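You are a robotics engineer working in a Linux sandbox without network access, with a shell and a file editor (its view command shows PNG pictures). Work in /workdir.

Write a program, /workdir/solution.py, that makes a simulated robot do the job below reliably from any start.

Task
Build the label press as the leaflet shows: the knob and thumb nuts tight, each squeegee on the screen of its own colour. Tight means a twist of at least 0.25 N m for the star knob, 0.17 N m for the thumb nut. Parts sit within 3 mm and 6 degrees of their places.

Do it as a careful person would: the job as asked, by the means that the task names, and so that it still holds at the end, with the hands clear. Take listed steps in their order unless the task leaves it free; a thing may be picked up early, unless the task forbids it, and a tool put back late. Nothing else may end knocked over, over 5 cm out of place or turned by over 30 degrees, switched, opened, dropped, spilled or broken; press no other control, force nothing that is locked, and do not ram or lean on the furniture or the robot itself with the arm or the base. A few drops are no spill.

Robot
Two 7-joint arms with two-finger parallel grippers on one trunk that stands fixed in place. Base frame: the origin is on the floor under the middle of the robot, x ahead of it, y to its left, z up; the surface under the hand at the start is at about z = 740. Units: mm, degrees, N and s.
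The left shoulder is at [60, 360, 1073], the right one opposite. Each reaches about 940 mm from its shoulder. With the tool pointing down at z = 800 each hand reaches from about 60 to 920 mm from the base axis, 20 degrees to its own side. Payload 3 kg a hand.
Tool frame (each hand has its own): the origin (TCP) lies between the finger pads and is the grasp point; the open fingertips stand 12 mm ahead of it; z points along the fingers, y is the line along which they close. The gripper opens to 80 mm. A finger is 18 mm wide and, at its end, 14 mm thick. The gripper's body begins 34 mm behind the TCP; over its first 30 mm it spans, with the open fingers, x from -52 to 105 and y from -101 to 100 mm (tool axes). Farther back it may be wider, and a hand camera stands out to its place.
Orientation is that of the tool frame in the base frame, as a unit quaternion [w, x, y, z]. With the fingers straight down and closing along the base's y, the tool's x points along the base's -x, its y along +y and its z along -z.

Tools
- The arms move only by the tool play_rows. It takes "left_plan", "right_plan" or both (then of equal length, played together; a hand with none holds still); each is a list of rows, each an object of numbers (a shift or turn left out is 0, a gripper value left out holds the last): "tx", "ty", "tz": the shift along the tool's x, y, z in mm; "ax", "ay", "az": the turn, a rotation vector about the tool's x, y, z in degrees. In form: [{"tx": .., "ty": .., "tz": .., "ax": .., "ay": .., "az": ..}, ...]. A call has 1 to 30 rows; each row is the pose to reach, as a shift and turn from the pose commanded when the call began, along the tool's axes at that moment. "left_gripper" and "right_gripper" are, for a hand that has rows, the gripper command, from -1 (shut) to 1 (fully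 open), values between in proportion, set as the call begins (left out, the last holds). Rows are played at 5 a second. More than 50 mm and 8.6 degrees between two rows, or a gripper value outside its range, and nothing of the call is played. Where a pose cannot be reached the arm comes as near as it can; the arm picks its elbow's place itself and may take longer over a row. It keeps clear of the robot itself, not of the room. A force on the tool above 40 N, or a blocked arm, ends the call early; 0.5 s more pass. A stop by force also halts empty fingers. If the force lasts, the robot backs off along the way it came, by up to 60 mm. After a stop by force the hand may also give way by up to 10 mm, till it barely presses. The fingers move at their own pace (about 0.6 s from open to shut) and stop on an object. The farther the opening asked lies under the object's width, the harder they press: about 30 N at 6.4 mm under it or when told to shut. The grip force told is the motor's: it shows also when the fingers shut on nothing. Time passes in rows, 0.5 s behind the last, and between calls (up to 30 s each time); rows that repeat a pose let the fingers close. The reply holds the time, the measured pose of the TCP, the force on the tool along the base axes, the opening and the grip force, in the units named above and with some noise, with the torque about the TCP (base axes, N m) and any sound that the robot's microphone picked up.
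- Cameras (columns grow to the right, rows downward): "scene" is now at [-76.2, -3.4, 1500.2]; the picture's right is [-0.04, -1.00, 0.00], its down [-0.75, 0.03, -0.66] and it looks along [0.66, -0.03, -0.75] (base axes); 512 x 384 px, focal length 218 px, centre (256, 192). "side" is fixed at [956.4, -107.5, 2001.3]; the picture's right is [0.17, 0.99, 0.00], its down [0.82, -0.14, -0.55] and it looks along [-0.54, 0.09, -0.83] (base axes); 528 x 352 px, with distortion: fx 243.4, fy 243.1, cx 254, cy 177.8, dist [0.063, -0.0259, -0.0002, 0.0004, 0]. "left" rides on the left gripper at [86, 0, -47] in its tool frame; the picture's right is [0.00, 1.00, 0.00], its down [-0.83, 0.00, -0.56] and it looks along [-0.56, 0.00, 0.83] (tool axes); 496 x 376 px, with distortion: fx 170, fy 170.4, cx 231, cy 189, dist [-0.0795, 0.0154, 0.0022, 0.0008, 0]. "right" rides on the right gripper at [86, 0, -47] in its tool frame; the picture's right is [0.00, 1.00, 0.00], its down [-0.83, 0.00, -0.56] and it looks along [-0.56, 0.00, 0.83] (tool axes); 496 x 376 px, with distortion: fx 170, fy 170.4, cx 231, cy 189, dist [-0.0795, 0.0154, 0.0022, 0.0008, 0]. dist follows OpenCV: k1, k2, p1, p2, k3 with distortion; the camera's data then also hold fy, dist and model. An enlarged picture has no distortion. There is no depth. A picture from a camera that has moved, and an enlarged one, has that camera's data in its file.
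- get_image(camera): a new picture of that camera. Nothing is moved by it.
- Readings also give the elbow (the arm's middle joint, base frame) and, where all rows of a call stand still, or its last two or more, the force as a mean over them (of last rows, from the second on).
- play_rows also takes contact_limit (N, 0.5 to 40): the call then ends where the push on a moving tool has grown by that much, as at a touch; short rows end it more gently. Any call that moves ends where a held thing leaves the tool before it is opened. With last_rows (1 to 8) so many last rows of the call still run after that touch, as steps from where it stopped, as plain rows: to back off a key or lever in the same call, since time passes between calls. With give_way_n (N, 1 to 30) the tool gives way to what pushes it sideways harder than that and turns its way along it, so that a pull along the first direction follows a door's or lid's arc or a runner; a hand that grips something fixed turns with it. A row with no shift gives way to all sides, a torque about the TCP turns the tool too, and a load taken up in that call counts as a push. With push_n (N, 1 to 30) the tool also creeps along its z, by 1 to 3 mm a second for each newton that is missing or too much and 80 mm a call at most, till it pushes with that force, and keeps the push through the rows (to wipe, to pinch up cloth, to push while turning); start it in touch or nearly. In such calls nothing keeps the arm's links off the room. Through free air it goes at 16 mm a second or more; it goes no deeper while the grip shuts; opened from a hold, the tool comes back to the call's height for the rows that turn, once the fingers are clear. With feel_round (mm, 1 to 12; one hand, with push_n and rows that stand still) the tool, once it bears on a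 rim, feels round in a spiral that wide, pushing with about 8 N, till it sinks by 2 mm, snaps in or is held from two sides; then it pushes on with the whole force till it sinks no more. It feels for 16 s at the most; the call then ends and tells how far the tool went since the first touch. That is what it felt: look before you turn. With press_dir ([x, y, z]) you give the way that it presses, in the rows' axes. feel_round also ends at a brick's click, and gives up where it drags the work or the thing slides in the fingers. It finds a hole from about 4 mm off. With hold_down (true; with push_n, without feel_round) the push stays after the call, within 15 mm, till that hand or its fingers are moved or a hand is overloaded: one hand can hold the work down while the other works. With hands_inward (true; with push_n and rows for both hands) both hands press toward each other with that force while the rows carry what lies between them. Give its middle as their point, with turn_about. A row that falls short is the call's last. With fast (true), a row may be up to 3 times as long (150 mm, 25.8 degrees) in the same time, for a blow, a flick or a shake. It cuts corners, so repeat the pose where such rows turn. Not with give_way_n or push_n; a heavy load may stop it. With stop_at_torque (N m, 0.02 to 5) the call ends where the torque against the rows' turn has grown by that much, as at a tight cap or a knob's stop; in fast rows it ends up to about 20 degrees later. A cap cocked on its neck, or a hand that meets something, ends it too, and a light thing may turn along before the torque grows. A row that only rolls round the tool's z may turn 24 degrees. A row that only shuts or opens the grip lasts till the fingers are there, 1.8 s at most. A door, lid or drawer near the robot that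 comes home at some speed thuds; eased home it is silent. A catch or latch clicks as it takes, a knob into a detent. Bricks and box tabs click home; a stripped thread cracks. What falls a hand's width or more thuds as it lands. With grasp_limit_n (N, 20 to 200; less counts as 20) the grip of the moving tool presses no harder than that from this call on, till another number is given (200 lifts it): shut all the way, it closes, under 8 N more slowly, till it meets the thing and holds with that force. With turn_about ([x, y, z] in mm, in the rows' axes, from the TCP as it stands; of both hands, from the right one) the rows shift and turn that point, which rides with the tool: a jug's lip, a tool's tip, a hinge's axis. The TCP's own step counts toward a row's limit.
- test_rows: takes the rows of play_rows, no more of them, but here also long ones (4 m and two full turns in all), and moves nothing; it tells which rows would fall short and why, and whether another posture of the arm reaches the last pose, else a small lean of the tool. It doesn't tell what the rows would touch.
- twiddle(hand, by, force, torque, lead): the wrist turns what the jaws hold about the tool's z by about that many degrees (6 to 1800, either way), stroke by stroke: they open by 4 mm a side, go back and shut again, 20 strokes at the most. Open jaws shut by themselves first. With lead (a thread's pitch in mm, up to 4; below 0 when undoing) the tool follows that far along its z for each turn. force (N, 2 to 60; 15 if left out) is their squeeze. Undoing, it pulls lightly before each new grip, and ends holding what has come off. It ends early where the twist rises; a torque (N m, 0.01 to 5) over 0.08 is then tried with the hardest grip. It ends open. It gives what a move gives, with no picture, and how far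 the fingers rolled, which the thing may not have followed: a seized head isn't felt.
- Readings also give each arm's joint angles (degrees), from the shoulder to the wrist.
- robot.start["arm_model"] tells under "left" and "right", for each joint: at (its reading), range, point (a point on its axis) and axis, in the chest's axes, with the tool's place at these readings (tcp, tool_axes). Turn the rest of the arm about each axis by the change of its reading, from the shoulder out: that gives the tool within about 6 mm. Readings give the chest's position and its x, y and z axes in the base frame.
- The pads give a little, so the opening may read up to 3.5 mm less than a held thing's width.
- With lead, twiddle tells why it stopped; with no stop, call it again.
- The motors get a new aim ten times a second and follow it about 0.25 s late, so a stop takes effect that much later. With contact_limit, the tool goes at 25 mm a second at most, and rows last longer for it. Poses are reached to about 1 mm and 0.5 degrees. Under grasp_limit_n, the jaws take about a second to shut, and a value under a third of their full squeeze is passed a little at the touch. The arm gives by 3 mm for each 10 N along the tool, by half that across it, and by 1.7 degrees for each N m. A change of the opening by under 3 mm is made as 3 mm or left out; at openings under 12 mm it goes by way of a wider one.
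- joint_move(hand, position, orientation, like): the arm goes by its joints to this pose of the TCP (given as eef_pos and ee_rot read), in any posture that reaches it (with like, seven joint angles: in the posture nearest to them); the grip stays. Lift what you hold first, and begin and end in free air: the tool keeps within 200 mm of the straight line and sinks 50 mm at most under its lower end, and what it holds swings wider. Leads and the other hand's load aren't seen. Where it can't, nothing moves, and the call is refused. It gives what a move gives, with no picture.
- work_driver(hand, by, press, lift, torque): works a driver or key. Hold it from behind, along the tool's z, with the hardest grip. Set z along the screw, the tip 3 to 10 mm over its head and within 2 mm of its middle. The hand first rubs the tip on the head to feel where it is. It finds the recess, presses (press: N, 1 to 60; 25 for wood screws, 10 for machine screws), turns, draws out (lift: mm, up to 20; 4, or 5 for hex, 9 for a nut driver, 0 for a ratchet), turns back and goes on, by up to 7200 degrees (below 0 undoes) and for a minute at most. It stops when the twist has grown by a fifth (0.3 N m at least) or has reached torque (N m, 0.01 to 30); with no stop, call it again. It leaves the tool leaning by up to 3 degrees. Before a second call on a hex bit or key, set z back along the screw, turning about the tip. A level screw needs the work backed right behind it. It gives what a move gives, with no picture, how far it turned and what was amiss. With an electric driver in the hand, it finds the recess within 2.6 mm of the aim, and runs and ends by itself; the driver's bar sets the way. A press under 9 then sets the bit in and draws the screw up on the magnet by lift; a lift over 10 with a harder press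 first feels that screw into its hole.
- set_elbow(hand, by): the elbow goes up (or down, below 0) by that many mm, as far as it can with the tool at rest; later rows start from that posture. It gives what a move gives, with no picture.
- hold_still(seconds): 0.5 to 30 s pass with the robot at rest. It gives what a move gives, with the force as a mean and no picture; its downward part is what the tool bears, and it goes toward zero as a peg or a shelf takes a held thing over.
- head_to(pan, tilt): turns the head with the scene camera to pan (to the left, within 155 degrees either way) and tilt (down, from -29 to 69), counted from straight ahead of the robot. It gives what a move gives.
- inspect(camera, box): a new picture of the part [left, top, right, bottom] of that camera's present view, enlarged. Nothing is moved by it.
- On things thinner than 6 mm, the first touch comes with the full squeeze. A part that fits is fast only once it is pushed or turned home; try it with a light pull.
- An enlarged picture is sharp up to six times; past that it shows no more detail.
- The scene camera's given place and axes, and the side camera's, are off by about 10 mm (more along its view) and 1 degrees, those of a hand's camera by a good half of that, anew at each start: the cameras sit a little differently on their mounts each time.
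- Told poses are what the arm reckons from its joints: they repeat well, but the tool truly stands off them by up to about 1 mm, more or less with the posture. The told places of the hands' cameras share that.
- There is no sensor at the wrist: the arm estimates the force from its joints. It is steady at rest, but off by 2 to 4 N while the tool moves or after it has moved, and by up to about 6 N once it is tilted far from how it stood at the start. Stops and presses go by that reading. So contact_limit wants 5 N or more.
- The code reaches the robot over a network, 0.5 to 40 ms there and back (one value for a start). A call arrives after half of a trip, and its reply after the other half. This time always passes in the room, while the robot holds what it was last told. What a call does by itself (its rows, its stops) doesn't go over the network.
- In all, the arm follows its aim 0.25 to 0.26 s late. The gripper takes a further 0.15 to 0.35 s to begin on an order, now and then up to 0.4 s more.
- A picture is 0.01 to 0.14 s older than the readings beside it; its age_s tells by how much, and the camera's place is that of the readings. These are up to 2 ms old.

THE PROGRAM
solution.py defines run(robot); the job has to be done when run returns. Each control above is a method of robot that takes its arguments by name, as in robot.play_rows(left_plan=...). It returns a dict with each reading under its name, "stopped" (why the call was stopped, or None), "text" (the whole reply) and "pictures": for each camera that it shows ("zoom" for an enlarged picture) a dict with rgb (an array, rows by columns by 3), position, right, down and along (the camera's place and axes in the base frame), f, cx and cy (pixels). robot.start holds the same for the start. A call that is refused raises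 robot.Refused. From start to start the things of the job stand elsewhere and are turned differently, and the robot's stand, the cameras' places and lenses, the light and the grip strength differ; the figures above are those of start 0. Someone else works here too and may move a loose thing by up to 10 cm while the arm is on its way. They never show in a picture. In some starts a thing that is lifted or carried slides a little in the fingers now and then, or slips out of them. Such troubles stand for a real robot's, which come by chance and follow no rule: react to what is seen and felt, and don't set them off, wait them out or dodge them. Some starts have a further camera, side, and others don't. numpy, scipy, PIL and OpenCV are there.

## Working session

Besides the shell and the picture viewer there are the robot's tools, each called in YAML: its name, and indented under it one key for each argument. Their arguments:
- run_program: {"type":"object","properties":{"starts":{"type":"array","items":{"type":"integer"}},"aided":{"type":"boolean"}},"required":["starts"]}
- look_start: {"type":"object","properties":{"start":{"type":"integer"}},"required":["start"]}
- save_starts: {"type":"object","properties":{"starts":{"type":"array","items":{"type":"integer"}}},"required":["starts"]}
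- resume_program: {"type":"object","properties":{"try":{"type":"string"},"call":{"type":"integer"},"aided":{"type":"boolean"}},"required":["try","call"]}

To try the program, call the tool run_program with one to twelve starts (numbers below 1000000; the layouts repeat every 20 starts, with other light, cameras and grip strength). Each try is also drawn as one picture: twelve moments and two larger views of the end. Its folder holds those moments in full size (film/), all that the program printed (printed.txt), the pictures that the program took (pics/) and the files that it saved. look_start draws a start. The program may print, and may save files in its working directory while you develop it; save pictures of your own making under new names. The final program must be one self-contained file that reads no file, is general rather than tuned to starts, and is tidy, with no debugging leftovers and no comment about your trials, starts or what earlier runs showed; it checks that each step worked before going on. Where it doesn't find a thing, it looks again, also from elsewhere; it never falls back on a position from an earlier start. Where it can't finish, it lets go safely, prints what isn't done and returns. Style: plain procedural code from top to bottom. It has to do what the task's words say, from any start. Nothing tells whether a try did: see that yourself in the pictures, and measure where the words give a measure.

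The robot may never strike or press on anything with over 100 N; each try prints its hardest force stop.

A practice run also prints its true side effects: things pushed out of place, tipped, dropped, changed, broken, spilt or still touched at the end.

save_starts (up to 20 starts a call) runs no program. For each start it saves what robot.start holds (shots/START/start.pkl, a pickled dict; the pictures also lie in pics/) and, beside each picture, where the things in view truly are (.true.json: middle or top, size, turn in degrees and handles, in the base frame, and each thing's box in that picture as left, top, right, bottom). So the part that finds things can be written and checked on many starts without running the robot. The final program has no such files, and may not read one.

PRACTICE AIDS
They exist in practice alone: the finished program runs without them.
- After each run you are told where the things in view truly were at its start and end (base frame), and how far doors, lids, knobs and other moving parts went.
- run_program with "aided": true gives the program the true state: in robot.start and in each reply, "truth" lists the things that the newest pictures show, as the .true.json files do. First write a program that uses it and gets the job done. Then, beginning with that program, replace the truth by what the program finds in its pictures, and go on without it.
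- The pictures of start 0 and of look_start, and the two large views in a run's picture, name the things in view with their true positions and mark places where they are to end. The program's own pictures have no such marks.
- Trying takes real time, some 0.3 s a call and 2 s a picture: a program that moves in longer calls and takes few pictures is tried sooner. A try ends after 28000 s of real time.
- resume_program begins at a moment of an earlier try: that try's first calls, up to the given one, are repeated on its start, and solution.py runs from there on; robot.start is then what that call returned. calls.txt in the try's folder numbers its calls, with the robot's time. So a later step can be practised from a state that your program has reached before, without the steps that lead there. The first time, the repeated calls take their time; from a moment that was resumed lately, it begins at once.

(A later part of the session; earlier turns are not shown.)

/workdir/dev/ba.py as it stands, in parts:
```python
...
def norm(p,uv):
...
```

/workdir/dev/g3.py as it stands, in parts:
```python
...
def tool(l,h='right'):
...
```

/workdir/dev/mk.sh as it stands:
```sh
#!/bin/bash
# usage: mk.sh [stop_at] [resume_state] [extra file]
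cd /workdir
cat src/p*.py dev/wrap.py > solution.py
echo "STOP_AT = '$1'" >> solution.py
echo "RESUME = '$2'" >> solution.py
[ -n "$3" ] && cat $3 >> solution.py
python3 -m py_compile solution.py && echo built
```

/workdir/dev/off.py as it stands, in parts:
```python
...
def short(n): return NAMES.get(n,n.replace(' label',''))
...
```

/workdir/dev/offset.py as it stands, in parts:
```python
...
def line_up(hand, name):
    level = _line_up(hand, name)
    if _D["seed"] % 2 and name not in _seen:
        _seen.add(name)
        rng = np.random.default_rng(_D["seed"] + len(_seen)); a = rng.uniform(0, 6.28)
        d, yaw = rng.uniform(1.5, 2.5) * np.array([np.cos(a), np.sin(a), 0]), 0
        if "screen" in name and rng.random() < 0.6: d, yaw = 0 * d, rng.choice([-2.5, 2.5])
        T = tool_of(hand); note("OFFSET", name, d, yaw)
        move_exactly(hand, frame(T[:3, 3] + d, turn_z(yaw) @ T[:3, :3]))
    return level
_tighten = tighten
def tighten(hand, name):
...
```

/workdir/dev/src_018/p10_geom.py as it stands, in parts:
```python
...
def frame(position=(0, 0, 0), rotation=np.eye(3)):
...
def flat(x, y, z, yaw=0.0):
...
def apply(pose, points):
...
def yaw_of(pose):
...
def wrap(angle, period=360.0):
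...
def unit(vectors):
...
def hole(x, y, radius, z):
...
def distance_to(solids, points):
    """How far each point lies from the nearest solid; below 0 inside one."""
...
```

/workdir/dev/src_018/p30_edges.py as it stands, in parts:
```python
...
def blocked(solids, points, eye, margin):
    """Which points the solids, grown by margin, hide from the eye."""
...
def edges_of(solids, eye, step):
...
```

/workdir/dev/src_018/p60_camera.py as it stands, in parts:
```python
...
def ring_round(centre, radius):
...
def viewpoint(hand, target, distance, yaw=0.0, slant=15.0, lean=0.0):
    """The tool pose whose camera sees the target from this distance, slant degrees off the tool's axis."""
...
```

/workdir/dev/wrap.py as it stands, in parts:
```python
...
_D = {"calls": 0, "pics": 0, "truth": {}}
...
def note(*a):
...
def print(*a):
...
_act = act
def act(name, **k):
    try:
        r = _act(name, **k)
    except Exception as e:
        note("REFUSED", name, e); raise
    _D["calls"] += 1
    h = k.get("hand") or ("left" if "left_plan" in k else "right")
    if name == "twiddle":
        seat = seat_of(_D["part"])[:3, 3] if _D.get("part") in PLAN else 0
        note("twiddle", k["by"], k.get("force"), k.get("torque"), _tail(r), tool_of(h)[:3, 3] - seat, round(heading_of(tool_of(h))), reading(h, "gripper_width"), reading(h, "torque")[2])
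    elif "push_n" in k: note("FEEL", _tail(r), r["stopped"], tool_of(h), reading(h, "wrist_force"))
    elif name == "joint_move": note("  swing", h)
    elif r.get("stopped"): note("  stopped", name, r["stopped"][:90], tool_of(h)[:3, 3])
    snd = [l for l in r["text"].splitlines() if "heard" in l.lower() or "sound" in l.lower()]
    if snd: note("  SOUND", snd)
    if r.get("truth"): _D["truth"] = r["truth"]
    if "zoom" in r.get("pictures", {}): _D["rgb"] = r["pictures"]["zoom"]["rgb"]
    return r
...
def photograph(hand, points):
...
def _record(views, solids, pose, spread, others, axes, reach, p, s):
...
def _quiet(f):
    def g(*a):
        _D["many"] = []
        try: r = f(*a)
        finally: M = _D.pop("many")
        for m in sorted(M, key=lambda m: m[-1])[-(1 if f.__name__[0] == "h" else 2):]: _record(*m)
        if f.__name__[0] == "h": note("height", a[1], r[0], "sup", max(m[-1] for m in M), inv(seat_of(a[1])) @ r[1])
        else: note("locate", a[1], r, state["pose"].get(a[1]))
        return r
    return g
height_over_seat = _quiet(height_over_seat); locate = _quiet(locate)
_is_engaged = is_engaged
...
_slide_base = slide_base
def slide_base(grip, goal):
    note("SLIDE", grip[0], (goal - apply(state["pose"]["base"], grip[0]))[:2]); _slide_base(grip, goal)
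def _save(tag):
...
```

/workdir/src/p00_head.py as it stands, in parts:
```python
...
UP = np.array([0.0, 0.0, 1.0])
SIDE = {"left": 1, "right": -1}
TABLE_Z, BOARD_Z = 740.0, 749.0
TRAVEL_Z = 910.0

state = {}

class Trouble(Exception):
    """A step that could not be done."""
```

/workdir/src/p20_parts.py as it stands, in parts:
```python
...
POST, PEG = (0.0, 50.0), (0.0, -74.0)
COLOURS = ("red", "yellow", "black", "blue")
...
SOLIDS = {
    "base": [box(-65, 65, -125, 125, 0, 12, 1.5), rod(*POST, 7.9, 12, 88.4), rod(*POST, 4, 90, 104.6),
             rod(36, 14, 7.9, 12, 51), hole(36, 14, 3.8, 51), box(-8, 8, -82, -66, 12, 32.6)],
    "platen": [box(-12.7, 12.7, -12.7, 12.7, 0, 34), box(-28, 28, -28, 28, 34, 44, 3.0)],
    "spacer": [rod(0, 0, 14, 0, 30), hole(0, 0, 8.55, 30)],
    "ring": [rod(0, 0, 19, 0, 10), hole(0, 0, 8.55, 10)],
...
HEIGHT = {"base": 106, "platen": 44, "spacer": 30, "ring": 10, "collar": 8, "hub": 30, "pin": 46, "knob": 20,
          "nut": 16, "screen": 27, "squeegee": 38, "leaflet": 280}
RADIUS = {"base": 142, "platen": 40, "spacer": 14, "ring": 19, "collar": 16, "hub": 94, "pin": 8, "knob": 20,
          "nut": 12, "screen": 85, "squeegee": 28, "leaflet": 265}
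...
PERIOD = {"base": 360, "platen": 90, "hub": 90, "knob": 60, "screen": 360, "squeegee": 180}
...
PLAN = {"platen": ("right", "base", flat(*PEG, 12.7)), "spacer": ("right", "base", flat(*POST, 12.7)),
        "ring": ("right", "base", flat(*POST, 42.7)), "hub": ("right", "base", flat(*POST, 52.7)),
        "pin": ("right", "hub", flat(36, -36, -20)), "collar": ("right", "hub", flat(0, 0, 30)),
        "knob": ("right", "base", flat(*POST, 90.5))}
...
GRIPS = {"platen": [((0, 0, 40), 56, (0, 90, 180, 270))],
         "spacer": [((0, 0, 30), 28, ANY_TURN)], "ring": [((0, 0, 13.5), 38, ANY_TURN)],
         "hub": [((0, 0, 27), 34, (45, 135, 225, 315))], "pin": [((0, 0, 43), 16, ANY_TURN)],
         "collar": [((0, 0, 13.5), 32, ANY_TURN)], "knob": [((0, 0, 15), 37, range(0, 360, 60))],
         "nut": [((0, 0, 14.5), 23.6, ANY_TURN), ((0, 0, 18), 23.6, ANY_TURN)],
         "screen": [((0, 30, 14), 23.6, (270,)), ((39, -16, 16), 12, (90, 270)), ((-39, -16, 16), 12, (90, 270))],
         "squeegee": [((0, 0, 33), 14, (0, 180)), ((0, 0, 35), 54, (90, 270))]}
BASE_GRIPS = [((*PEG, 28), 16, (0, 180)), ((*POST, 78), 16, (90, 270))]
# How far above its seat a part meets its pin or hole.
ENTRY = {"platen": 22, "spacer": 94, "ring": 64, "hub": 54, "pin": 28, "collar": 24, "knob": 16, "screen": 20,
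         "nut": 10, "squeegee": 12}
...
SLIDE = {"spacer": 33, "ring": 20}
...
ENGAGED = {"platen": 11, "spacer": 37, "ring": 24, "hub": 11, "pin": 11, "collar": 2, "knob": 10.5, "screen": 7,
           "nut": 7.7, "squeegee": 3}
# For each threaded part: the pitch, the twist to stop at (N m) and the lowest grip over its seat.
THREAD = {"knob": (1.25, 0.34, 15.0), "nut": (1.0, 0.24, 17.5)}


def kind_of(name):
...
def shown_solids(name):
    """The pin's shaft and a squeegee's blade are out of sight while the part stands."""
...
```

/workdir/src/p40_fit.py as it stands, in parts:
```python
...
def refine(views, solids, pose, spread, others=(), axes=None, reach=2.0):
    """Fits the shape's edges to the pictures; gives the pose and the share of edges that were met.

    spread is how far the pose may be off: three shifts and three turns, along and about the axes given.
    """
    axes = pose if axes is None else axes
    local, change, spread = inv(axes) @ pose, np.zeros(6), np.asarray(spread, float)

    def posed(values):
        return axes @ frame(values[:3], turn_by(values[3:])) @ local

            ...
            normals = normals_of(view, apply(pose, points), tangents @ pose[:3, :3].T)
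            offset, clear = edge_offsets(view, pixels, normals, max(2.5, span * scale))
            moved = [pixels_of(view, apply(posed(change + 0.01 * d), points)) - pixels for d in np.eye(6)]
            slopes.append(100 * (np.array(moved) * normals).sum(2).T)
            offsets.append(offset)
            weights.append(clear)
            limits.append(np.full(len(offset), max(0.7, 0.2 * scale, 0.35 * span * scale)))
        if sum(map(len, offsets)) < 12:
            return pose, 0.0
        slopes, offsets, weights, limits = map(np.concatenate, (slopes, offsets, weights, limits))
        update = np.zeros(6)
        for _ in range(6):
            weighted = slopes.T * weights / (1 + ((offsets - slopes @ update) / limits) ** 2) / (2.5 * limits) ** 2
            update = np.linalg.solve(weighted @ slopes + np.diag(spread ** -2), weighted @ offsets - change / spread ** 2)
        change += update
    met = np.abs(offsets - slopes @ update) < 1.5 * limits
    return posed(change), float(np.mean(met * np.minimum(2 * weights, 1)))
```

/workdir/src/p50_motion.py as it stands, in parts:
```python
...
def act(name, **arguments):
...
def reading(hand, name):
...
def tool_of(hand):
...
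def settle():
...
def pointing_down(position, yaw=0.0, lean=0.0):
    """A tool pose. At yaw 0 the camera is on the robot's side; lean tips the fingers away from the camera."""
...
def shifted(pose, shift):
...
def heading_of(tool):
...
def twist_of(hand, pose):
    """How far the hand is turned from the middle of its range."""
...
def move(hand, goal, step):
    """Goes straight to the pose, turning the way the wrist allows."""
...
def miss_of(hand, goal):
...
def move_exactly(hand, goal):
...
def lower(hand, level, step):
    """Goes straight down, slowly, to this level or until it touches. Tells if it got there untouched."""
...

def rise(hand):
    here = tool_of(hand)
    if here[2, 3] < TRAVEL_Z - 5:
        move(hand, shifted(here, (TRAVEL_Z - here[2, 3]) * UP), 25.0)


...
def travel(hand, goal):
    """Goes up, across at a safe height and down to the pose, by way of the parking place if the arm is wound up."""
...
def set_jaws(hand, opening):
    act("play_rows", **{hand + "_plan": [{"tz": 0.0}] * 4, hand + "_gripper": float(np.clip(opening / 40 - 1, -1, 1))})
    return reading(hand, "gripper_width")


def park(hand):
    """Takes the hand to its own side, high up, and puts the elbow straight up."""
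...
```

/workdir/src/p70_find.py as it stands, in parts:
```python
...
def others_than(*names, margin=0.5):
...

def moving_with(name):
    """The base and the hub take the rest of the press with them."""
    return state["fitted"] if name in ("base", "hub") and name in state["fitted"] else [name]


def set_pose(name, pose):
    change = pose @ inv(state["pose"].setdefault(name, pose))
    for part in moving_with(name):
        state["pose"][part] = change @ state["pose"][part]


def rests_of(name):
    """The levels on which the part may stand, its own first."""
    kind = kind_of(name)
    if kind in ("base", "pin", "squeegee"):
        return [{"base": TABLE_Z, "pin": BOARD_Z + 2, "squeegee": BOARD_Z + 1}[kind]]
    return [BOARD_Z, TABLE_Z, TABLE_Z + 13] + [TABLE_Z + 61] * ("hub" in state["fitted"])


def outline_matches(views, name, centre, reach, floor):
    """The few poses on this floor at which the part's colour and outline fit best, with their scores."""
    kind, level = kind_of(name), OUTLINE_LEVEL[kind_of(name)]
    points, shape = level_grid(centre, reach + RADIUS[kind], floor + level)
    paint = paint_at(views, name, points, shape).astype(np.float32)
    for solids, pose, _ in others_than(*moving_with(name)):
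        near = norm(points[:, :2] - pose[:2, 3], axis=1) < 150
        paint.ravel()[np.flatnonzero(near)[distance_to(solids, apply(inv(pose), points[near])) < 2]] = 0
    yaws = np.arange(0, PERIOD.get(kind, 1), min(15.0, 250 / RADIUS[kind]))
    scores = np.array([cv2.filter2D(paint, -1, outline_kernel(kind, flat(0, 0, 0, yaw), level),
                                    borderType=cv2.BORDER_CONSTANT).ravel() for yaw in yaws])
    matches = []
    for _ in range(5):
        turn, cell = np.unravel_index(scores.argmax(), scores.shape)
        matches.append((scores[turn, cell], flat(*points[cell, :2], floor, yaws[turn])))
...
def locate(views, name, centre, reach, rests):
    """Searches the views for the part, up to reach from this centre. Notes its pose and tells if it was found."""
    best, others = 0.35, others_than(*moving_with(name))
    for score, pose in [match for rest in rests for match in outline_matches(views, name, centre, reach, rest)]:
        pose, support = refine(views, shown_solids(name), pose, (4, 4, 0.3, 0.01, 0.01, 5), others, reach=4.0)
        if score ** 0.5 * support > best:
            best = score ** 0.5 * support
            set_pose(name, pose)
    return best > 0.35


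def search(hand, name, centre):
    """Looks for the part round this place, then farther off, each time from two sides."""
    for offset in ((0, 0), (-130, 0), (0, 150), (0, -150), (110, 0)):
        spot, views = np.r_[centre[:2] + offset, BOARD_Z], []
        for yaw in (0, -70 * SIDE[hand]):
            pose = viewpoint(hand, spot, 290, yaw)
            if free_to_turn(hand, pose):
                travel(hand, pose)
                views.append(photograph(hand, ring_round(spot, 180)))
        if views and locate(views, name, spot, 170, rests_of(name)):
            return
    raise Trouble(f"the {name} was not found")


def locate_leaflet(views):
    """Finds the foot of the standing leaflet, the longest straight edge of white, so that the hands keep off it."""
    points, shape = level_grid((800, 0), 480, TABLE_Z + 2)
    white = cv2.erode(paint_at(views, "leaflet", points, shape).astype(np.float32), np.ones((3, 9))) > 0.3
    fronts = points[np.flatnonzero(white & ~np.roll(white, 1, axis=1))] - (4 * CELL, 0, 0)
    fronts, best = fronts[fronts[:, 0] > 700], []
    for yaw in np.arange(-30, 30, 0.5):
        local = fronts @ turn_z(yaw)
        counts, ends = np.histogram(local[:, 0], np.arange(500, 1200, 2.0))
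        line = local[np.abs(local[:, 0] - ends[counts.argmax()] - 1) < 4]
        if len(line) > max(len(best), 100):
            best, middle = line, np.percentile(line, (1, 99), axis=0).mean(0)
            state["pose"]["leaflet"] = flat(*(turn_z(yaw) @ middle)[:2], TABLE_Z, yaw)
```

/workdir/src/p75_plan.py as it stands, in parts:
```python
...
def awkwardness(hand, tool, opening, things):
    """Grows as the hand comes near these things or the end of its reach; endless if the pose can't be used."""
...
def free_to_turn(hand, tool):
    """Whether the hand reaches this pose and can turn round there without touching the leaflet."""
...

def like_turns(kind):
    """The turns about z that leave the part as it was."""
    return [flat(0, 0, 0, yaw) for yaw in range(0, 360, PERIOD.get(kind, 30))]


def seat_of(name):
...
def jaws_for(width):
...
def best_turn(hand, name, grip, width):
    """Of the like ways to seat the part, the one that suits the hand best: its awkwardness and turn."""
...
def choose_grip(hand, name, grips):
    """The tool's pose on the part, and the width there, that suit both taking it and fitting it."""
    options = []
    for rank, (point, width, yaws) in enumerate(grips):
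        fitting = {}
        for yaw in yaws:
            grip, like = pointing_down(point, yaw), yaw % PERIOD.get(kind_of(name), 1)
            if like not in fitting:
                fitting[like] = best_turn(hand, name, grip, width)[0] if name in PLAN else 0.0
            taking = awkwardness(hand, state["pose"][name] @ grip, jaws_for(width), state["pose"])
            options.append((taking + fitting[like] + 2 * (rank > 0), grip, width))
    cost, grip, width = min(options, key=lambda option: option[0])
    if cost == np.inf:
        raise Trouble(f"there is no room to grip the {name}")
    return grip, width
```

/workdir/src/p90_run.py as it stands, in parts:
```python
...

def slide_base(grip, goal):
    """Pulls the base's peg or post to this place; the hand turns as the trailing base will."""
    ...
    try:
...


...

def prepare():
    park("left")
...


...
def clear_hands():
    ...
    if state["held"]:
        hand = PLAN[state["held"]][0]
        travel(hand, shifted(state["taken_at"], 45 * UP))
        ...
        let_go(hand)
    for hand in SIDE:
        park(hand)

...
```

run_program:
  starts: [0]

```text
start 0: the program ran to its end; ended at 30 s after 15 calls; force stops 0; side effects: none; picture: runs/020_start0/film.png
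truly, at the start (base frame, mm): press base middle [660.0, -7.0, 793.0], turned -72.0 degrees; label platen middle [737.0, -408.0, 771.0], turned -85.0 degrees; spacer tube middle [648.0, -425.0, 764.0], turned -85.0 degrees; brass ring middle [544.0, -213.0, 754.0], turned -85.0 degrees; white collar middle [550.0, -283.0, 753.0], turned -85.0 degrees; cross hub middle [677.0, -267.0, 764.0], turned -85.0 degrees; lock pin middle [568.0, -432.0, 774.0], turned -85.0 degrees; black label screen middle [693.0, 423.0, 762.0], turned -84.0 degrees; black label squeegee middle [674.0, 206.0, 769.0], turned 6.0 degrees; red label screen middle [706.0, 306.0, 762.0], turned -84.0 degrees; red label squeegee middle [753.0, 215.0, 769.0], turned 6.0 degrees; yellow label screen middle [528.0, 405.0, 762.0], turned -84.0 degrees; yellow label squeegee middle [515.0, 188.0, 769.0], turned 6.0 degrees; blue label screen middle [541.0, 288.0, 762.0], turned -84.0 degrees; blue label squeegee middle [594.0, 197.0, 769.0], turned 6.0 degrees; star knob middle [552.0, -358.0, 759.0], turned -85.0 degrees
truly, at the end (base frame, mm): press base middle [660.0, -7.0, 793.0], turned -72.0 degrees; label platen middle [737.0, -408.0, 771.0], turned -85.0 degrees; spacer tube middle [648.0, -425.0, 764.0], turned -85.0 degrees; brass ring middle [544.0, -213.0, 754.0], turned -85.0 degrees; white collar middle [550.0, -283.0, 753.0], turned -85.0 degrees; cross hub middle [677.0, -267.0, 764.0], turned -85.0 degrees; black label screen middle [693.0, 423.0, 762.0], turned -84.0 degrees; black label squeegee middle [674.0, 206.0, 769.0], turned 6.0 degrees; red label screen middle [706.0, 306.0, 762.0], turned -84.0 degrees; red label squeegee middle [753.0, 215.0, 769.0], turned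 6.0 degrees; yellow label screen middle [528.0, 405.0, 762.0], turned -84.0 degrees; yellow label squeegee middle [515.0, 188.0, 769.0], turned 6.0 degrees; blue label screen middle [541.0, 288.0, 762.0], turned -84.0 degrees; blue label squeegee middle [594.0, 197.0, 769.0], turned 6.0 degrees; star knob middle [552.0, -358.0, 759.0], turned -85.0 degrees; thumb nut middle [473.0, -224.0, 757.0], turned -85.0 degrees
go 3.0 [591.4, -28.7, 897.8] [ 0.   -0.34] -0.0 36.8 80.0 -0.06 None
tz+az 4.3 [590.7, -28.2, 897.2] [ 0.11 -0.35] 70.9 -28.9 80.0 0.07 None
shut 6.2 [590.9, -28.3, 897.3] [ 0.1  -0.35] 70.5 -28.6 23.7 0.05 None
fwd 10.6 [591.1, -28.4, 897.0] [-0.05  0.1 ] -127.5 118.7 23.7 0.12 None
open 11.7 [591.1, -28.5, 897.0] [-0.05  0.1 ] -127.5 118.7 31.7 0.12 None
back 14.2 [591.2, -28.6, 896.8] [-0.39 -0.14] 105.8 -112.5 31.7 0.01 None
shut 15.5 [591.2, -28.7, 896.8] [-0.39 -0.14] 105.7 -112.4 23.7 0.09 None
fwd 18.1 [590.5, -28.3, 897.0] [0. 0.] -127.5 118.9 23.7 0.05 None
open 19.0 [590.5, -28.3, 896.9] [-0.05 -0.15] -127.5 118.9 31.7 0.07 None
back 21.5 [591.1, -28.8, 896.9] [-0.14 -0.18] 105.8 -113.0 31.7 0.15 None
shut 22.8 [591.1, -28.9, 896.9] [-0.14 -0.18] 105.4 -112.5 23.7 0.14 None
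fwd 25.5 [590.6, -28.5, 896.4] [-0.1  -0.31] -127.5 118.9 23.7 0.07 None
open 26.6 [590.6, -28.4, 896.5] [-0.1  -0.31] -127.4 118.8 31.7 0.09 None
back 29.1 [591.0, -28.6, 897.2] [-0.3  -0.21] 106.0 -113.4 31.7 -0.03 None
end 30.1 [591.1, -28.7, 896.8] [-0.3 -0.2] 105.5 -112.9 31.7 -0.06 None
```

```bash
cd /workdir; sed -n '/== state blue squeegee/,$p' runs/019_start20/log.txt | grep -v true | cut -c1-170 | head -8; ids=$(sed -n '/== state blue squeegee/,$p' runs/019_start20/log.txt | grep -o "true [0-9]*" | head -3 | awk '{print "019_start20:"$2}'); cd dev; python3 multi.py 0.7 3 $ids
```

```text
[880|2110] == state blue squeegee
[885|2119]    fit squeegee [143] sup 1.00 d <0.25 -0.58 -0.11 | 0.00 -0.00 0.15> at [594.07 196.91 750.01] 5.90 tilt 0
[889|2122]    fit squeegee [144] sup 1.00 d <0.15 0.04 0.00 | 0.00 -0.00 0.11> at [594.21 196.96 750.01] 6.00 tilt 0
[889|2122]    fit squeegee [143, 144] sup 1.00 d <-0.07 -0.04 0.04 | 0.01 -0.00 -0.08> at [594.14 196.91 750.06] 5.90 tilt 0
[896|2130]    fit squeegee [145] sup 0.00 d <-0.00 -0.00 0.00 | 0.00 0.00 0.00> at [594.14 196.91 750.06] 5.90 tilt 0
[905|2143]    fit squeegee [146, 147] sup 0.98 d <0.88 0.08 -0.00 | -0.00 -0.00 -2.93> at [595.   197.13 750.  ] 6.00 tilt 0
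[905|2143] locate blue squeegee True <595.00 197.13 750.00 | -0.00 -0.00 5.99>
[910|2152]    fit squeegee [148] sup 1.00 d <-1.30 -0.02 -0.06 | 0.01 -0.00 -0.17> at [593.7  196.97 749.93] 5.80 tilt 0
```

View /workdir/dev/m.png

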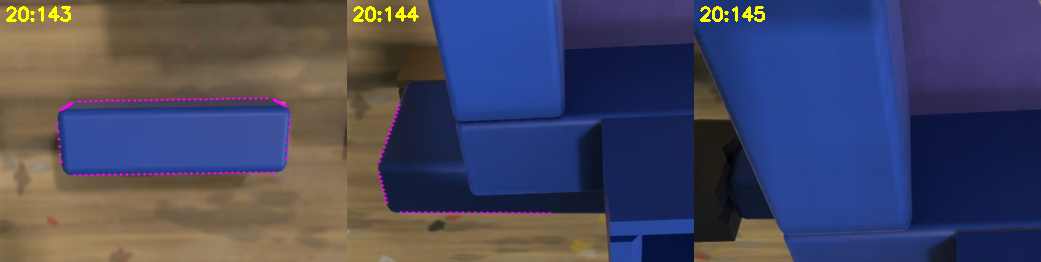

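```bash
cd /workdir; cp -r src dev/src_019; python3 - <<'E'
import re
def sub(f,a,b):
    s=open(f).read(); assert s.count(a)==1,(f,a,s.count(a)); open(f,'w').write(s.replace(a,b))
# parts
f='src/p20_parts.py'
sub(f,'BASE_GRIPS = [((*PEG, 28), 16, (0, 180)), ((*POST, 78), 16, (90, 270))]\n','BASE_HANDLES = [(*PEG, 28), (*POST, 78)]\n')
sub(f,'''# For each threaded part: the pitch, the twist to stop at (N m) and the lowest grip over its seat.
THREAD = {"knob": (1.25, 0.34, 15.0), "nut": (1.0, 0.24, 17.5)}
''','''# The share of a part's edges that a picture must show for it to count as on its seat, where that isn't 0.55.
PROOF = {"screen": 0.45, "squeegee": 0.72}
THREADED = ("knob", "nut")
''')
# fit
f='src/p40_fit.py'
sub(f,'''    """Fits the shape's edges to the pictures; gives the pose and the share of edges that were met.
''','''    """Fits the shape's edges to the pictures; gives the pose and the share of edges met, or UNSEEN if it is hidden.
''')
sub(f,'return pose, 0.0','return pose, UNSEEN')
sub('src/p00_head.py','TRAVEL_Z = 910.0\n','TRAVEL_Z = 910.0\nUNSEEN = -1.0\n')
# motion
f='src/p50_motion.py'
sub(f,'''def rise(hand):''','''def roll(hand, degrees, step, sink=0.0, **options):
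    """Sinks by so much and turns the hand clockwise about its own axis. Tells why it was stopped, if it was."""
    angles = np.linspace(0, degrees, int(abs(degrees) / step) + 2)
    return act("play_rows", **{hand + "_plan": [{"tz": sink, "az": float(a)} for a in angles]}, **options)["stopped"]


def rise(hand):''')
sub(f,'''    act("play_rows", **{hand + "_plan": [{"tz": 0.0}] * 4, hand + "_gripper": float(np.clip(opening / 40 - 1, -1, 1))})
    return reading(hand, "gripper_width")
''','''    act("play_rows", **{hand + "_plan": [{"tz": 0.0}] * 4, hand + "_gripper": float(np.clip(opening / 40 - 1, -1, 1))})
    if reading(hand, "gripper_width") < opening - 3:
        act("hold_still", seconds=1.0)
    return reading(hand, "gripper_width")
''')
# find
f='src/p70_find.py'
sub(f,'''def moving_with(name):
    """The base and the hub take the rest of the press with them."""
    return state["fitted"] if name in ("base", "hub") and name in state["fitted"] else [name]


def set_pose(name, pose):
    change = pose @ inv(state["pose"].setdefault(name, pose))
    for part in moving_with(name):
        state["pose"][part] = change @ state["pose"][part]


def rests_of(name):
    """The levels on which the part may stand, its own first."""
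    kind = kind_of(name)
    if kind in ("base", "pin", "squeegee"):
        return [{"base": TABLE_Z, "pin": BOARD_Z + 2, "squeegee": BOARD_Z + 1}[kind]]
    return [BOARD_Z, TABLE_Z, TABLE_Z + 13] + [TABLE_Z + 61] * ("hub" in state["fitted"])
''','''def moving_with(name):
    """A part of the press takes the rest of the press with it."""
    return state["fitted"] if name in state["fitted"] else [name]


def like_turns(kind):
    """The turns about z that leave the part as it was."""
    return [flat(0, 0, 0, yaw) for yaw in range(0, 360, PERIOD.get(kind, 30))]


def set_pose(name, pose, parts):
    """Notes the part's pose, turned the like way that is nearest to the last one, and moves these parts with it."""
    last = state["pose"].setdefault(name, pose)
    change = max((pose @ turn @ inv(last) for turn in like_turns(kind_of(name))), key=np.trace)
    for part in parts:
        state["pose"][part] = change @ state["pose"][part]


def rests_of(name):
    """The levels on which the part may stand, its own first."""
    kind = kind_of(name)
    if name in state["fitted"]:
        return [TABLE_Z if kind == "base" else state["pose"][name][2, 3]]
    if kind in ("pin", "squeegee"):
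        return [BOARD_Z + (2 if kind == "pin" else 1)]
    return [BOARD_Z, TABLE_Z, TABLE_Z + 13] + [TABLE_Z + 61] * ("hub" in state["fitted"])


def is_borne(name, pose):
    """Whether there is something for the part to stand on there."""
    return name in state["fitted"] or pose[2, 3] < BOARD_Z + 3 or any(
        distance_to(solids, apply(inv(place), [pose[:3, 3]])) < 6 for solids, place, _ in others_than(name))
''')
sub(f,'''        if score ** 0.5 * support > best:
            best = score ** 0.5 * support
            set_pose(name, pose)''','''        if score ** 0.5 * support > best and is_borne(name, pose):
            best = score ** 0.5 * support
            set_pose(name, pose, moving_with(name))''')
sub(f,'''        for yaw in (0, -70 * SIDE[hand]):
            pose = viewpoint(hand, spot, 290, yaw)''','''        for yaw in (0, -85 * SIDE[hand]):
            pose = viewpoint(hand, spot, 290, yaw, 20)''')
sub(f,'''def locate_leaflet(views):''','''def find_press(hand):
    """Finds the press anew by the last large part that was put on it."""
    mark = [name for name in state["fitted"] if RADIUS[kind_of(name)] > 80][-1]
    search(hand, mark, state["pose"][mark][:3, 3])


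def locate_leaflet(views):''')
# plan
f='src/p75_plan.py'
sub(f,'''def like_turns(kind):
    """The turns about z that leave the part as it was."""
    return [flat(0, 0, 0, yaw) for yaw in range(0, 360, PERIOD.get(kind, 30))]
''','''def view_is_barred(hand, tool, name):
    """Whether another part would stand between the camera and the fingers."""
    eye = (tool @ state["mount"][hand])[:3, 3]
    return any(blocked(solids, apply(inv(pose), [tool[:3, 3]]), apply(inv(pose), eye), 4.0)[0]
               for solids, pose, _ in others_than(name))
''')
sub(f,'''            taking = awkwardness(hand, state["pose"][name] @ grip, jaws_for(width), state["pose"])
''','''            tool = state["pose"][name] @ grip
            taking = awkwardness(hand, tool, jaws_for(width), state["pose"]) + 3 * view_is_barred(hand, tool, name)
''')
E
cat > src/p80_handle.py <<'E'


# ---------------------------------------------------------------- measuring and taking

def outline_of(name, pose, border=6.0):
    """Points round the posed part that a picture of it should take in."""
    points = edges_of(SOLIDS[kind_of(name)], np.array([1.0, 1.0, 1e4]), 12.0)[0]
    points = np.vstack([points, points * (1, 1, 0)])
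    return apply(pose, points + border * unit(points - points.mean(0)))


def look_down(hand, target, yaw, points):
    """A picture from above the target, with the hand turned to this yaw or as near to it as it can."""
    for turn, slant in itertools.product((0, 30, -30, 70, -70), (6, 15, 25, 35, 45)):
        pose = viewpoint(hand, target, (TRAVEL_Z + 47 - target[2]) / np.cos(np.radians(slant)), yaw + turn, slant)
        pose[2, 3] = TRAVEL_Z
        if free_to_turn(hand, pose):
            break
    travel(hand, pose)
    return photograph(hand, points)


def measure(views, name, reach, shifts=((0, 0, 0),)):
    """Measures the part where it is thought to be, or shifted from there so. Gives the share of its edges met."""
    spread = (reach, reach, 0.3 if len(views) == 1 else 1.5, 0.05, 0.05, reach)
    trials = [refine(views, shown_solids(name), shifted(state["pose"][name], shift), spread, others_than(name),
                     reach=reach) for shift in shifts]
    pose, support = max(trials, key=lambda trial: trial[1])
    if support > 0.45:
        set_pose(name, pose, moving_with(name) if name in ("base", "hub") else [name])
    return support


def reach_for(hand, name, grip):
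    """Takes the open jaws down round the part, checking from two sides where it is. Tells if that worked."""
    pose = state["pose"][name]
    above = look_down(hand, apply(pose, grip[:3, 3] * (1, 1, 0.5)), heading_of(pose @ grip), outline_of(name, pose, 12))
    if measure([above], name, 3.0) < 0.45:
        return False
    hover = (HEIGHT[kind_of(name)] - grip[2, 3] + 22) * UP
    travel(hand, shifted(state["pose"][name] @ grip, hover))
    close = photograph(hand, outline_of(name, state["pose"][name], 9))
    sight = unit((state["pose"][name] - above["pose"])[:3, 3])
    measure([above, close], name, 2.0, np.outer((0, -4.5, 4.5, -9, 9), sight))
    if UNSEEN < measure([close], name, 1.0) < 0.45:
        return False
    move_exactly(hand, shifted(state["pose"][name] @ grip, hover))
    return lower(hand, (state["pose"][name] @ grip)[2, 3], 3.0)


def shut_jaws(hand):
    """Tells if they shut on something as wide as the part."""
    return abs(set_jaws(hand, 0) - state["width"] + 1) < 4


def note_hold(hand, name):
    """Looks where the part lies in the shut jaws."""
    view = photograph(hand, outline_of(name, state["pose"][name]))
    pose, support = refine([view], shown_solids(name), state["pose"][name], (0.3, 2, 0.3, 0.1, 0.1, 3),
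                           others_than(name), view["tool"])
    state["in hand"] = inv(view["tool"]) @ (pose if support > 0.4 else state["pose"][name])


def grip_part(hand, name, grips, shut=True):
    for _ in range(4):
        grip, state["width"] = choose_grip(hand, name, grips)
        set_jaws(hand, jaws_for(state["width"]))
        if reach_for(hand, name, grip) and (not shut or shut_jaws(hand)):
            return
        let_go(hand)
        search(hand, name, state["pose"][name][:3, 3])
    raise Trouble(f"the {name} could not be gripped")


def holding(hand):
    return bool(state["held"]) and reading(hand, "gripper_width") > state["width"] - 5


def lift(hand, name):
    note_hold(hand, name)
    state.update(held=name, taken_at=tool_of(hand))
    del state["pose"][name]
    move(hand, shifted(tool_of(hand), 30 * UP), 8.0)
    rise(hand)


def let_go(hand):
    set_jaws(hand, jaws_for(state["width"]))
    state["held"] = None
    move(hand, shifted(tool_of(hand), 25 * UP), 6.0)
    rise(hand)


def put_back(hand):
    """Sets the held part down where it was taken."""
    travel(hand, shifted(state["taken_at"], 45 * UP))
    move_exactly(hand, shifted(state["taken_at"], 45 * UP))
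    lower(hand, state["taken_at"][2, 3] - 1, 2.0)
    state["pose"][state["held"]] = state["taken_at"] @ state["in hand"]
    let_go(hand)


# ---------------------------------------------------------------- fitting

def entry_of(name):
    """The place where the part meets its pins or its hole."""
    return apply(seat_of(name), (0, 46 * (kind_of(name) == "screen"), 0.7 * ENTRY[kind_of(name)]))


def measure_carrier(hand, name, yaw):
    """Measures, from above the seat, the part that carries this one. Returns the picture."""
    carrier = PLAN[name][1]
    for again in (False, True):
        if again:
            find_press(hand)
        view = look_down(hand, entry_of(name), yaw, ring_round(entry_of(name), 70))
        if measure([view], carrier, 3.0) > 0.65 or measure([view], carrier, 4.0, ring_round(0, 5.0)[::2]) > 0.45:
            return view
    raise Trouble(f"the {carrier} is not where it was")


def line_up(hand, name):
    """Brings the held part just over its seat. Returns the tool's level with the part seated."""
    turn = best_turn(hand, name, inv(state["in hand"]), state["width"])[1]

    def seated():
        return seat_of(name) @ turn @ inv(state["in hand"])

    above = measure_carrier(hand, name, heading_of(seated()))
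    hover = (ENTRY[kind_of(name)] + 14) * UP
    travel(hand, shifted(seated(), hover))
    measure([above, photograph(hand, ring_round(entry_of(name), 50))], PLAN[name][1], 1.5)
    move_exactly(hand, shifted(seated(), hover))
    return seated()[2, 3]


def pose_on_seat(hand, name):
    """Looks for the part on or just over its seat. Gives its pose on the seat, or None."""
    kind, seat = kind_of(name), seat_of(name)
    view = photograph(hand, outline_of(name, seat, 12))
    view["screened"] = view["screened"][:1]
    yaws = {"knob": (0, 20, 40), "hub": (0, -4, 4)}.get(kind, (0,))
    trials = [refine([view], SOLIDS[kind], seat @ flat(0, 0, z, yaw), (0.6, 0.6, 2, 2, 2, 2 * len(yaws)), others_than(name))
              for z in np.arange(0, min(ENTRY[kind], 20) + 2, 3.5) for yaw in yaws]
    pose, support = max(trials, key=lambda trial: trial[1])
    return inv(seat) @ pose if support > PROOF.get(kind, 0.55) else None


def is_engaged(hand, name, level):
    """Whether the part has gone on far enough; it may have sunk in the fingers, so a high stop gets a look."""
    if not holding(hand):
        raise Trouble(f"the {name} slipped")
    if tool_of(hand)[2, 3] - level < ENGAGED[kind_of(name)]:
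        return True
    pose = pose_on_seat(hand, name)
    return pose is not None and pose[2, 3] < ENGAGED[kind_of(name)]


def insert(hand, name):
    """Lowers the held part on to its seat, and feels for the way in if it stops short."""
    level = line_up(hand, name)
    lower(hand, level + SLIDE.get(name, -1.5), 1.5)
    if not is_engaged(hand, name, level):
        act("play_rows", **{hand + "_plan": [{"tz": 0.0}] * 2}, push_n=8, feel_round=3,
            press_dir=(-tool_of(hand)[2, :3]).tolist())
        settle()
        if not is_engaged(hand, name, level):
            raise Trouble(f"the {name} did not go on")
    state["held"], state["pose"][name] = None, seat_of(name)


def centre_jaws(hand, name, height):
    goal = pointing_down(apply(seat_of(name), (0, 0, height)), heading_of(tool_of(hand)))
    if miss_of(hand, goal)[0] > 0.9 or miss_of(hand, goal)[1] > 0.7:
        move_exactly(hand, goal)


def twiddle_knob(hand, by, force, torque):
    """Tells if the twist reached the torque."""
    stopped = act("twiddle", hand=hand, by=by, force=force, torque=torque, lead=1.25)["stopped"]
    if stopped and "torque" not in stopped:
        raise Trouble(f"turning the knob, {stopped}")
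    return bool(stopped)


def tighten_knob(hand):
    """Screws the knob down till the twist rises, then gives it a harder turn with the deepest grip."""
    tight = twiddle_knob(hand, 360, 15, 0.34)
    for _ in range(7):
        if not tight:
            centre_jaws(hand, "knob", 17.5)
            tight = twiddle_knob(hand, 720, 15, 0.34)
    if not tight:
        raise Trouble("the knob does not get tight")
    for _ in range(2):
        centre_jaws(hand, "knob", 15.3)
        if twiddle_knob(hand, 90, 60, 0.52):
            break


def tighten_nut(hand, name):
    """Screws the nut down stroke by stroke, opening the jaws only a little since the knob is close by.

    Two strokes in a row must stop at the twist; a slow last turn then draws it as tight as the pads can.
    """
    stops = 0
    for _ in range(18):
        stopped = roll(hand, max(10.0, twist_of(hand, tool_of(hand)) + 112), 23.5, 1.0, stop_at_torque=0.2)
        stops = stops + 1 if stopped else 0
        if stops == 2:
            roll(hand, 45, 3.0, stop_at_torque=0.5)
            return
        if set_jaws(hand, state["width"] + 7) < state["width"] + 4:
            raise Trouble("the jaws did not open")
        roll(hand, twist_of(hand, tool_of(hand)) - 120, 23.5, -1.0)
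        centre_jaws(hand, name, 19.0)
        if not shut_jaws(hand):
            raise Trouble(f"the {name} is not between the jaws")
    raise Trouble(f"the {name} does not get tight")


def is_on_thread(name):
    offset = (inv(seat_of(name)) @ state["pose"][name])[:3, 3]
    return kind_of(name) in THREADED and norm(offset[:2]) < 2.5 and offset[2] < ENGAGED[kind_of(name)]


def put_on(hand, name):
    kind = kind_of(name)
    if state["held"]:
        insert(hand, name)
    elif is_on_thread(name):
        grip_part(hand, name, GRIPS[kind][-1:])
    else:
        grip_part(hand, name, GRIPS[kind])
        lift(hand, name)
        insert(hand, name)
    if kind == "knob":
        tighten_knob(hand)
    elif kind == "nut":
        tighten_nut(hand, name)


def check_seated(hand, name, spot):
    """Tells if the part, last known at this spot, is on its seat. If it isn't, finds out where it is."""
    yaw, found = heading_of(tool_of(hand)), None
    for turn in (0, 60, -60) if norm((spot - seat_of(name)[:3, 3])[:2]) < 90 else ():
        state["pose"][name] = seat_of(name)
        if turn:
            measure_carrier(hand, name, yaw + turn)
        pose = pose_on_seat(hand, name)
        if pose is not None:
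            if pose[2, 3] < 2.3 and (name != "hub" or abs(yaw_of(pose)) < 4):
                state["pose"][name] = seat_of(name)
                return True
            found = seat_of(name) @ flat(*pose[:3, 3], yaw_of(pose))
    if found is None:
        search(hand, name, spot)
    else:
        state["pose"][name] = found
    return False


def fit(name):
    """Puts the part on and checks it, and takes it up again wherever it ends if that did not work."""
    hand = PLAN[name][0]
    for attempt in range(8):
        may_be_done = True
        try:
            put_on(hand, name)
        except Trouble as trouble:
            print(f"{name}: {trouble}")
            act("hold_still", seconds=2.0)
            if holding(hand):
                if attempt % 2:
                    put_back(hand)
                continue
            may_be_done = name not in state["pose"] and kind_of(name) not in THREADED
        spot = state["pose"].get(name, tool_of(hand))[:3, 3]
        let_go(hand)
        if check_seated(hand, name, spot) and may_be_done:
            state["fitted"].append(name)
            return
    raise Trouble(f"the {name} could not be fitted")
E
python3 - <<'E'
s=open('/workdir/src/p90_run.py').read()
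a=s.index('def slide_base'); b=s.index('def prepare')
s=s[:a]+'''def slide_base(handle, goal):
    """Hooks the open jaws over the base's peg or post and draws it to this place."""
    pull = (goal - apply(state["pose"]["base"], handle)) * (1, 1, 0)
    yaw = np.degrees(np.arctan2(pull[1], pull[0])) - yaw_of(state["pose"]["base"])
    grip_part("right", "base", [(handle, 22, (yaw + 90, yaw - 90))], shut=False)
    pull = (goal - tool_of("right")[:3, 3]) * (1, 1, 0)
    try:
        move("right", shifted(tool_of("right"), pull + 8 * unit(pull)), 5.0)
        move("right", shifted(tool_of("right"), -7 * unit(pull)), 3.0)
    except Trouble as trouble:
        print("base:", trouble)
    let_go("right")


def draw_base_near():
    """Slides the base to where both hands reach all round the press and no screen will hang over the squeegees."""
    search("right", "base", np.array([620.0, 0.0]))
    yaw = yaw_of(state["pose"]["base"])
    rack = min(state["pose"][f"{colour} squeegee"][1, 3] for colour in COLOURS)
    goal = flat(565, min(10, rack - 203), TABLE_Z, np.clip(-87, yaw - 20, yaw + 20)) @ flat(0, -POST[1], 0)
    for _ in range(6):
        astray = [handle for handle in BASE_HANDLES
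                  if norm((apply(goal, handle) - apply(state["pose"]["base"], handle))[:2]) > 11]
        if not astray:
            break
        slide_base(astray[0], apply(goal, astray[0]))
        search("right", "base", goal[:3, 3])


'''+s[b:]
a=s.index('        hand = PLAN[state["held"]][0]'); b=s.index('    for hand in SIDE:\n        park')
s=s[:a]+'        put_back(PLAN[state["held"]][0])\n'+s[b:]
open('/workdir/src/p90_run.py','w').write(s)
E
grep -n "THREAD\b\|height_over_seat\|BASE_GRIPS\|feel_for_seat" src/*.py
```

```text
(no output)
```

```bash
cd /workdir; python3 - <<'E'
def sub(f,a,b):
    s=open(f).read(); assert s.count(a)==1,(f,a,s.count(a)); open(f,'w').write(s.replace(a,b))
f='src/p80_handle.py'
sub(f,'''        if measure([view], carrier, 3.0) > 0.65 or measure([view], carrier, 4.0, ring_round(0, 5.0)[::2]) > 0.45:''',
'''        if measure([view], carrier, 3.0, [(0, 0, 0), *ring_round(0, 6.0)[::2]]) > 0.45:''')
sub(f,'''    travel(hand, shifted(state["taken_at"], 45 * UP))
    move_exactly(hand, shifted(state["taken_at"], 45 * UP))
''','''    above = shifted(state["taken_at"], (ENTRY[kind_of(state["held"])] + 25) * UP)
    travel(hand, above)
    move_exactly(hand, above)
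''')
s=open(f).read(); a=s.index('def fit(name)')
s=s[:a]+'''def fit(name):
    """Puts the part on and checks it, and takes it up again wherever it ends if that did not work."""
    hand, loose, may_be_done = PLAN[name][0], False, False
    for attempt in range(10):
        try:
            if state["held"] and not loose and attempt % 3 == 0:
                put_back(hand)
            if not loose:
                may_be_done = False
                put_on(hand, name)
                may_be_done = True
            spot = state["pose"].setdefault(name, frame(tool_of(hand)[:3, 3]))[:3, 3]
            let_go(hand)
            if check_seated(hand, name, spot) and may_be_done:
                state["fitted"].append(name)
                return
            loose = False
        except Trouble as trouble:
            print(f"{name}: {trouble}")
            act("hold_still", seconds=2.0)
            loose = not holding(hand)
            may_be_done |= name not in state["pose"] and kind_of(name) not in THREADED
    raise Trouble(f"the {name} could not be fitted")
'''
open(f,'w').write(s)
f='dev/wrap.py'
sub(f,'''    elif r.get("stopped"): note("  stopped", name, r["stopped"][:90], tool_of(h)[:3, 3])''','''    elif "stop_at_torque" in k:
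        seat = seat_of(_D["part"])[:3, 3]
        note("  roll", round(k[h + "_plan"][-1]["az"]), "did", round(wrap(_h0 - heading_of(tool_of(h)) - 120) + 120), "at", tool_of(h)[:3, 3] - seat, "tq", _t0, reading(h, "torque")[2], "F", reading(h, "wrist_force"), reading(h, "finger_force"), (r["stopped"] or "")[8:110])
    elif r.get("stopped"):
        note("  stopped", name, r["stopped"][:90], tool_of(h)[:3, 3], *([] if "contact_limit" in k else [reading(h, "wrist_force"), reading(h, "joint angles"), r["stopped"][90:]]))''')
sub(f,'''def act(name, **k):
    try:''','''def act(name, **k):
    _h0, _t0 = heading_of(tool_of("right")), reading("right", "torque")[2]
    try:''')
sub(f,'''        for m in sorted(M, key=lambda m: m[-1])[-(1 if f.__name__[0] == "h" else 2):]: _record(*m)
        if f.__name__[0] == "h": note("height", a[1], r[0], "sup", max(m[-1] for m in M), inv(seat_of(a[1])) @ r[1])
        else: note("locate", a[1], r, state["pose"].get(a[1]))
        return r
    return g
height_over_seat = _quiet(height_over_seat); locate = _quiet(locate)''','''        for m in sorted(M, key=lambda m: m[-1])[-(2 if f.__name__ == "locate" else 1):]: _record(*m)
        if f.__name__ == "pose_on_seat": note("height", a[1], "sup", max(m[-1] for m in M), r)
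        elif f.__name__ == "locate": note("locate", a[1], r, state["pose"].get(a[1]))
        return r
    return g
pose_on_seat = _quiet(pose_on_seat); locate = _quiet(locate); measure = _quiet(measure)''')
sub(f,'''def slide_base(grip, goal):
    note("SLIDE", grip[0], (goal - apply(state["pose"]["base"], grip[0]))[:2]); _slide_base(grip, goal)''','''def slide_base(handle, goal):
    note("SLIDE", handle[1], (goal - apply(state["pose"]["base"], handle))[:2]); _slide_base(handle, goal)''')
s=open('dev/offset.py').read(); a=s.index('_tighten = tighten')
s=s[:a].replace('_D["seed"] % 2 and','_D["seed"] % 3 == 1 and')+'''_tighten_nut = tighten_nut
def tighten_nut(hand, name):
    _tighten_nut(hand, name)
    if name == "red nut" and _D["seed"] % 3 == 0:
        T = [reading(hand, "torque")[2]]
        set_jaws(hand, 31); T.append(reading(hand, "torque")[2])
        roll(hand, -20, 10); T.append(reading(hand, "torque")[2]); set_jaws(hand, 0); T.append(reading(hand, "torque")[2])
        for _ in range(8):
            roll(hand, -4, 4); T.append(reading(hand, "torque")[2])
        note("UNDO TEST", T)
        _tighten_nut(hand, name)
'''
open('dev/offset.py','w').write(s)
E
dev/mk.sh "" "" dev/offset.py
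```

```text
built
```

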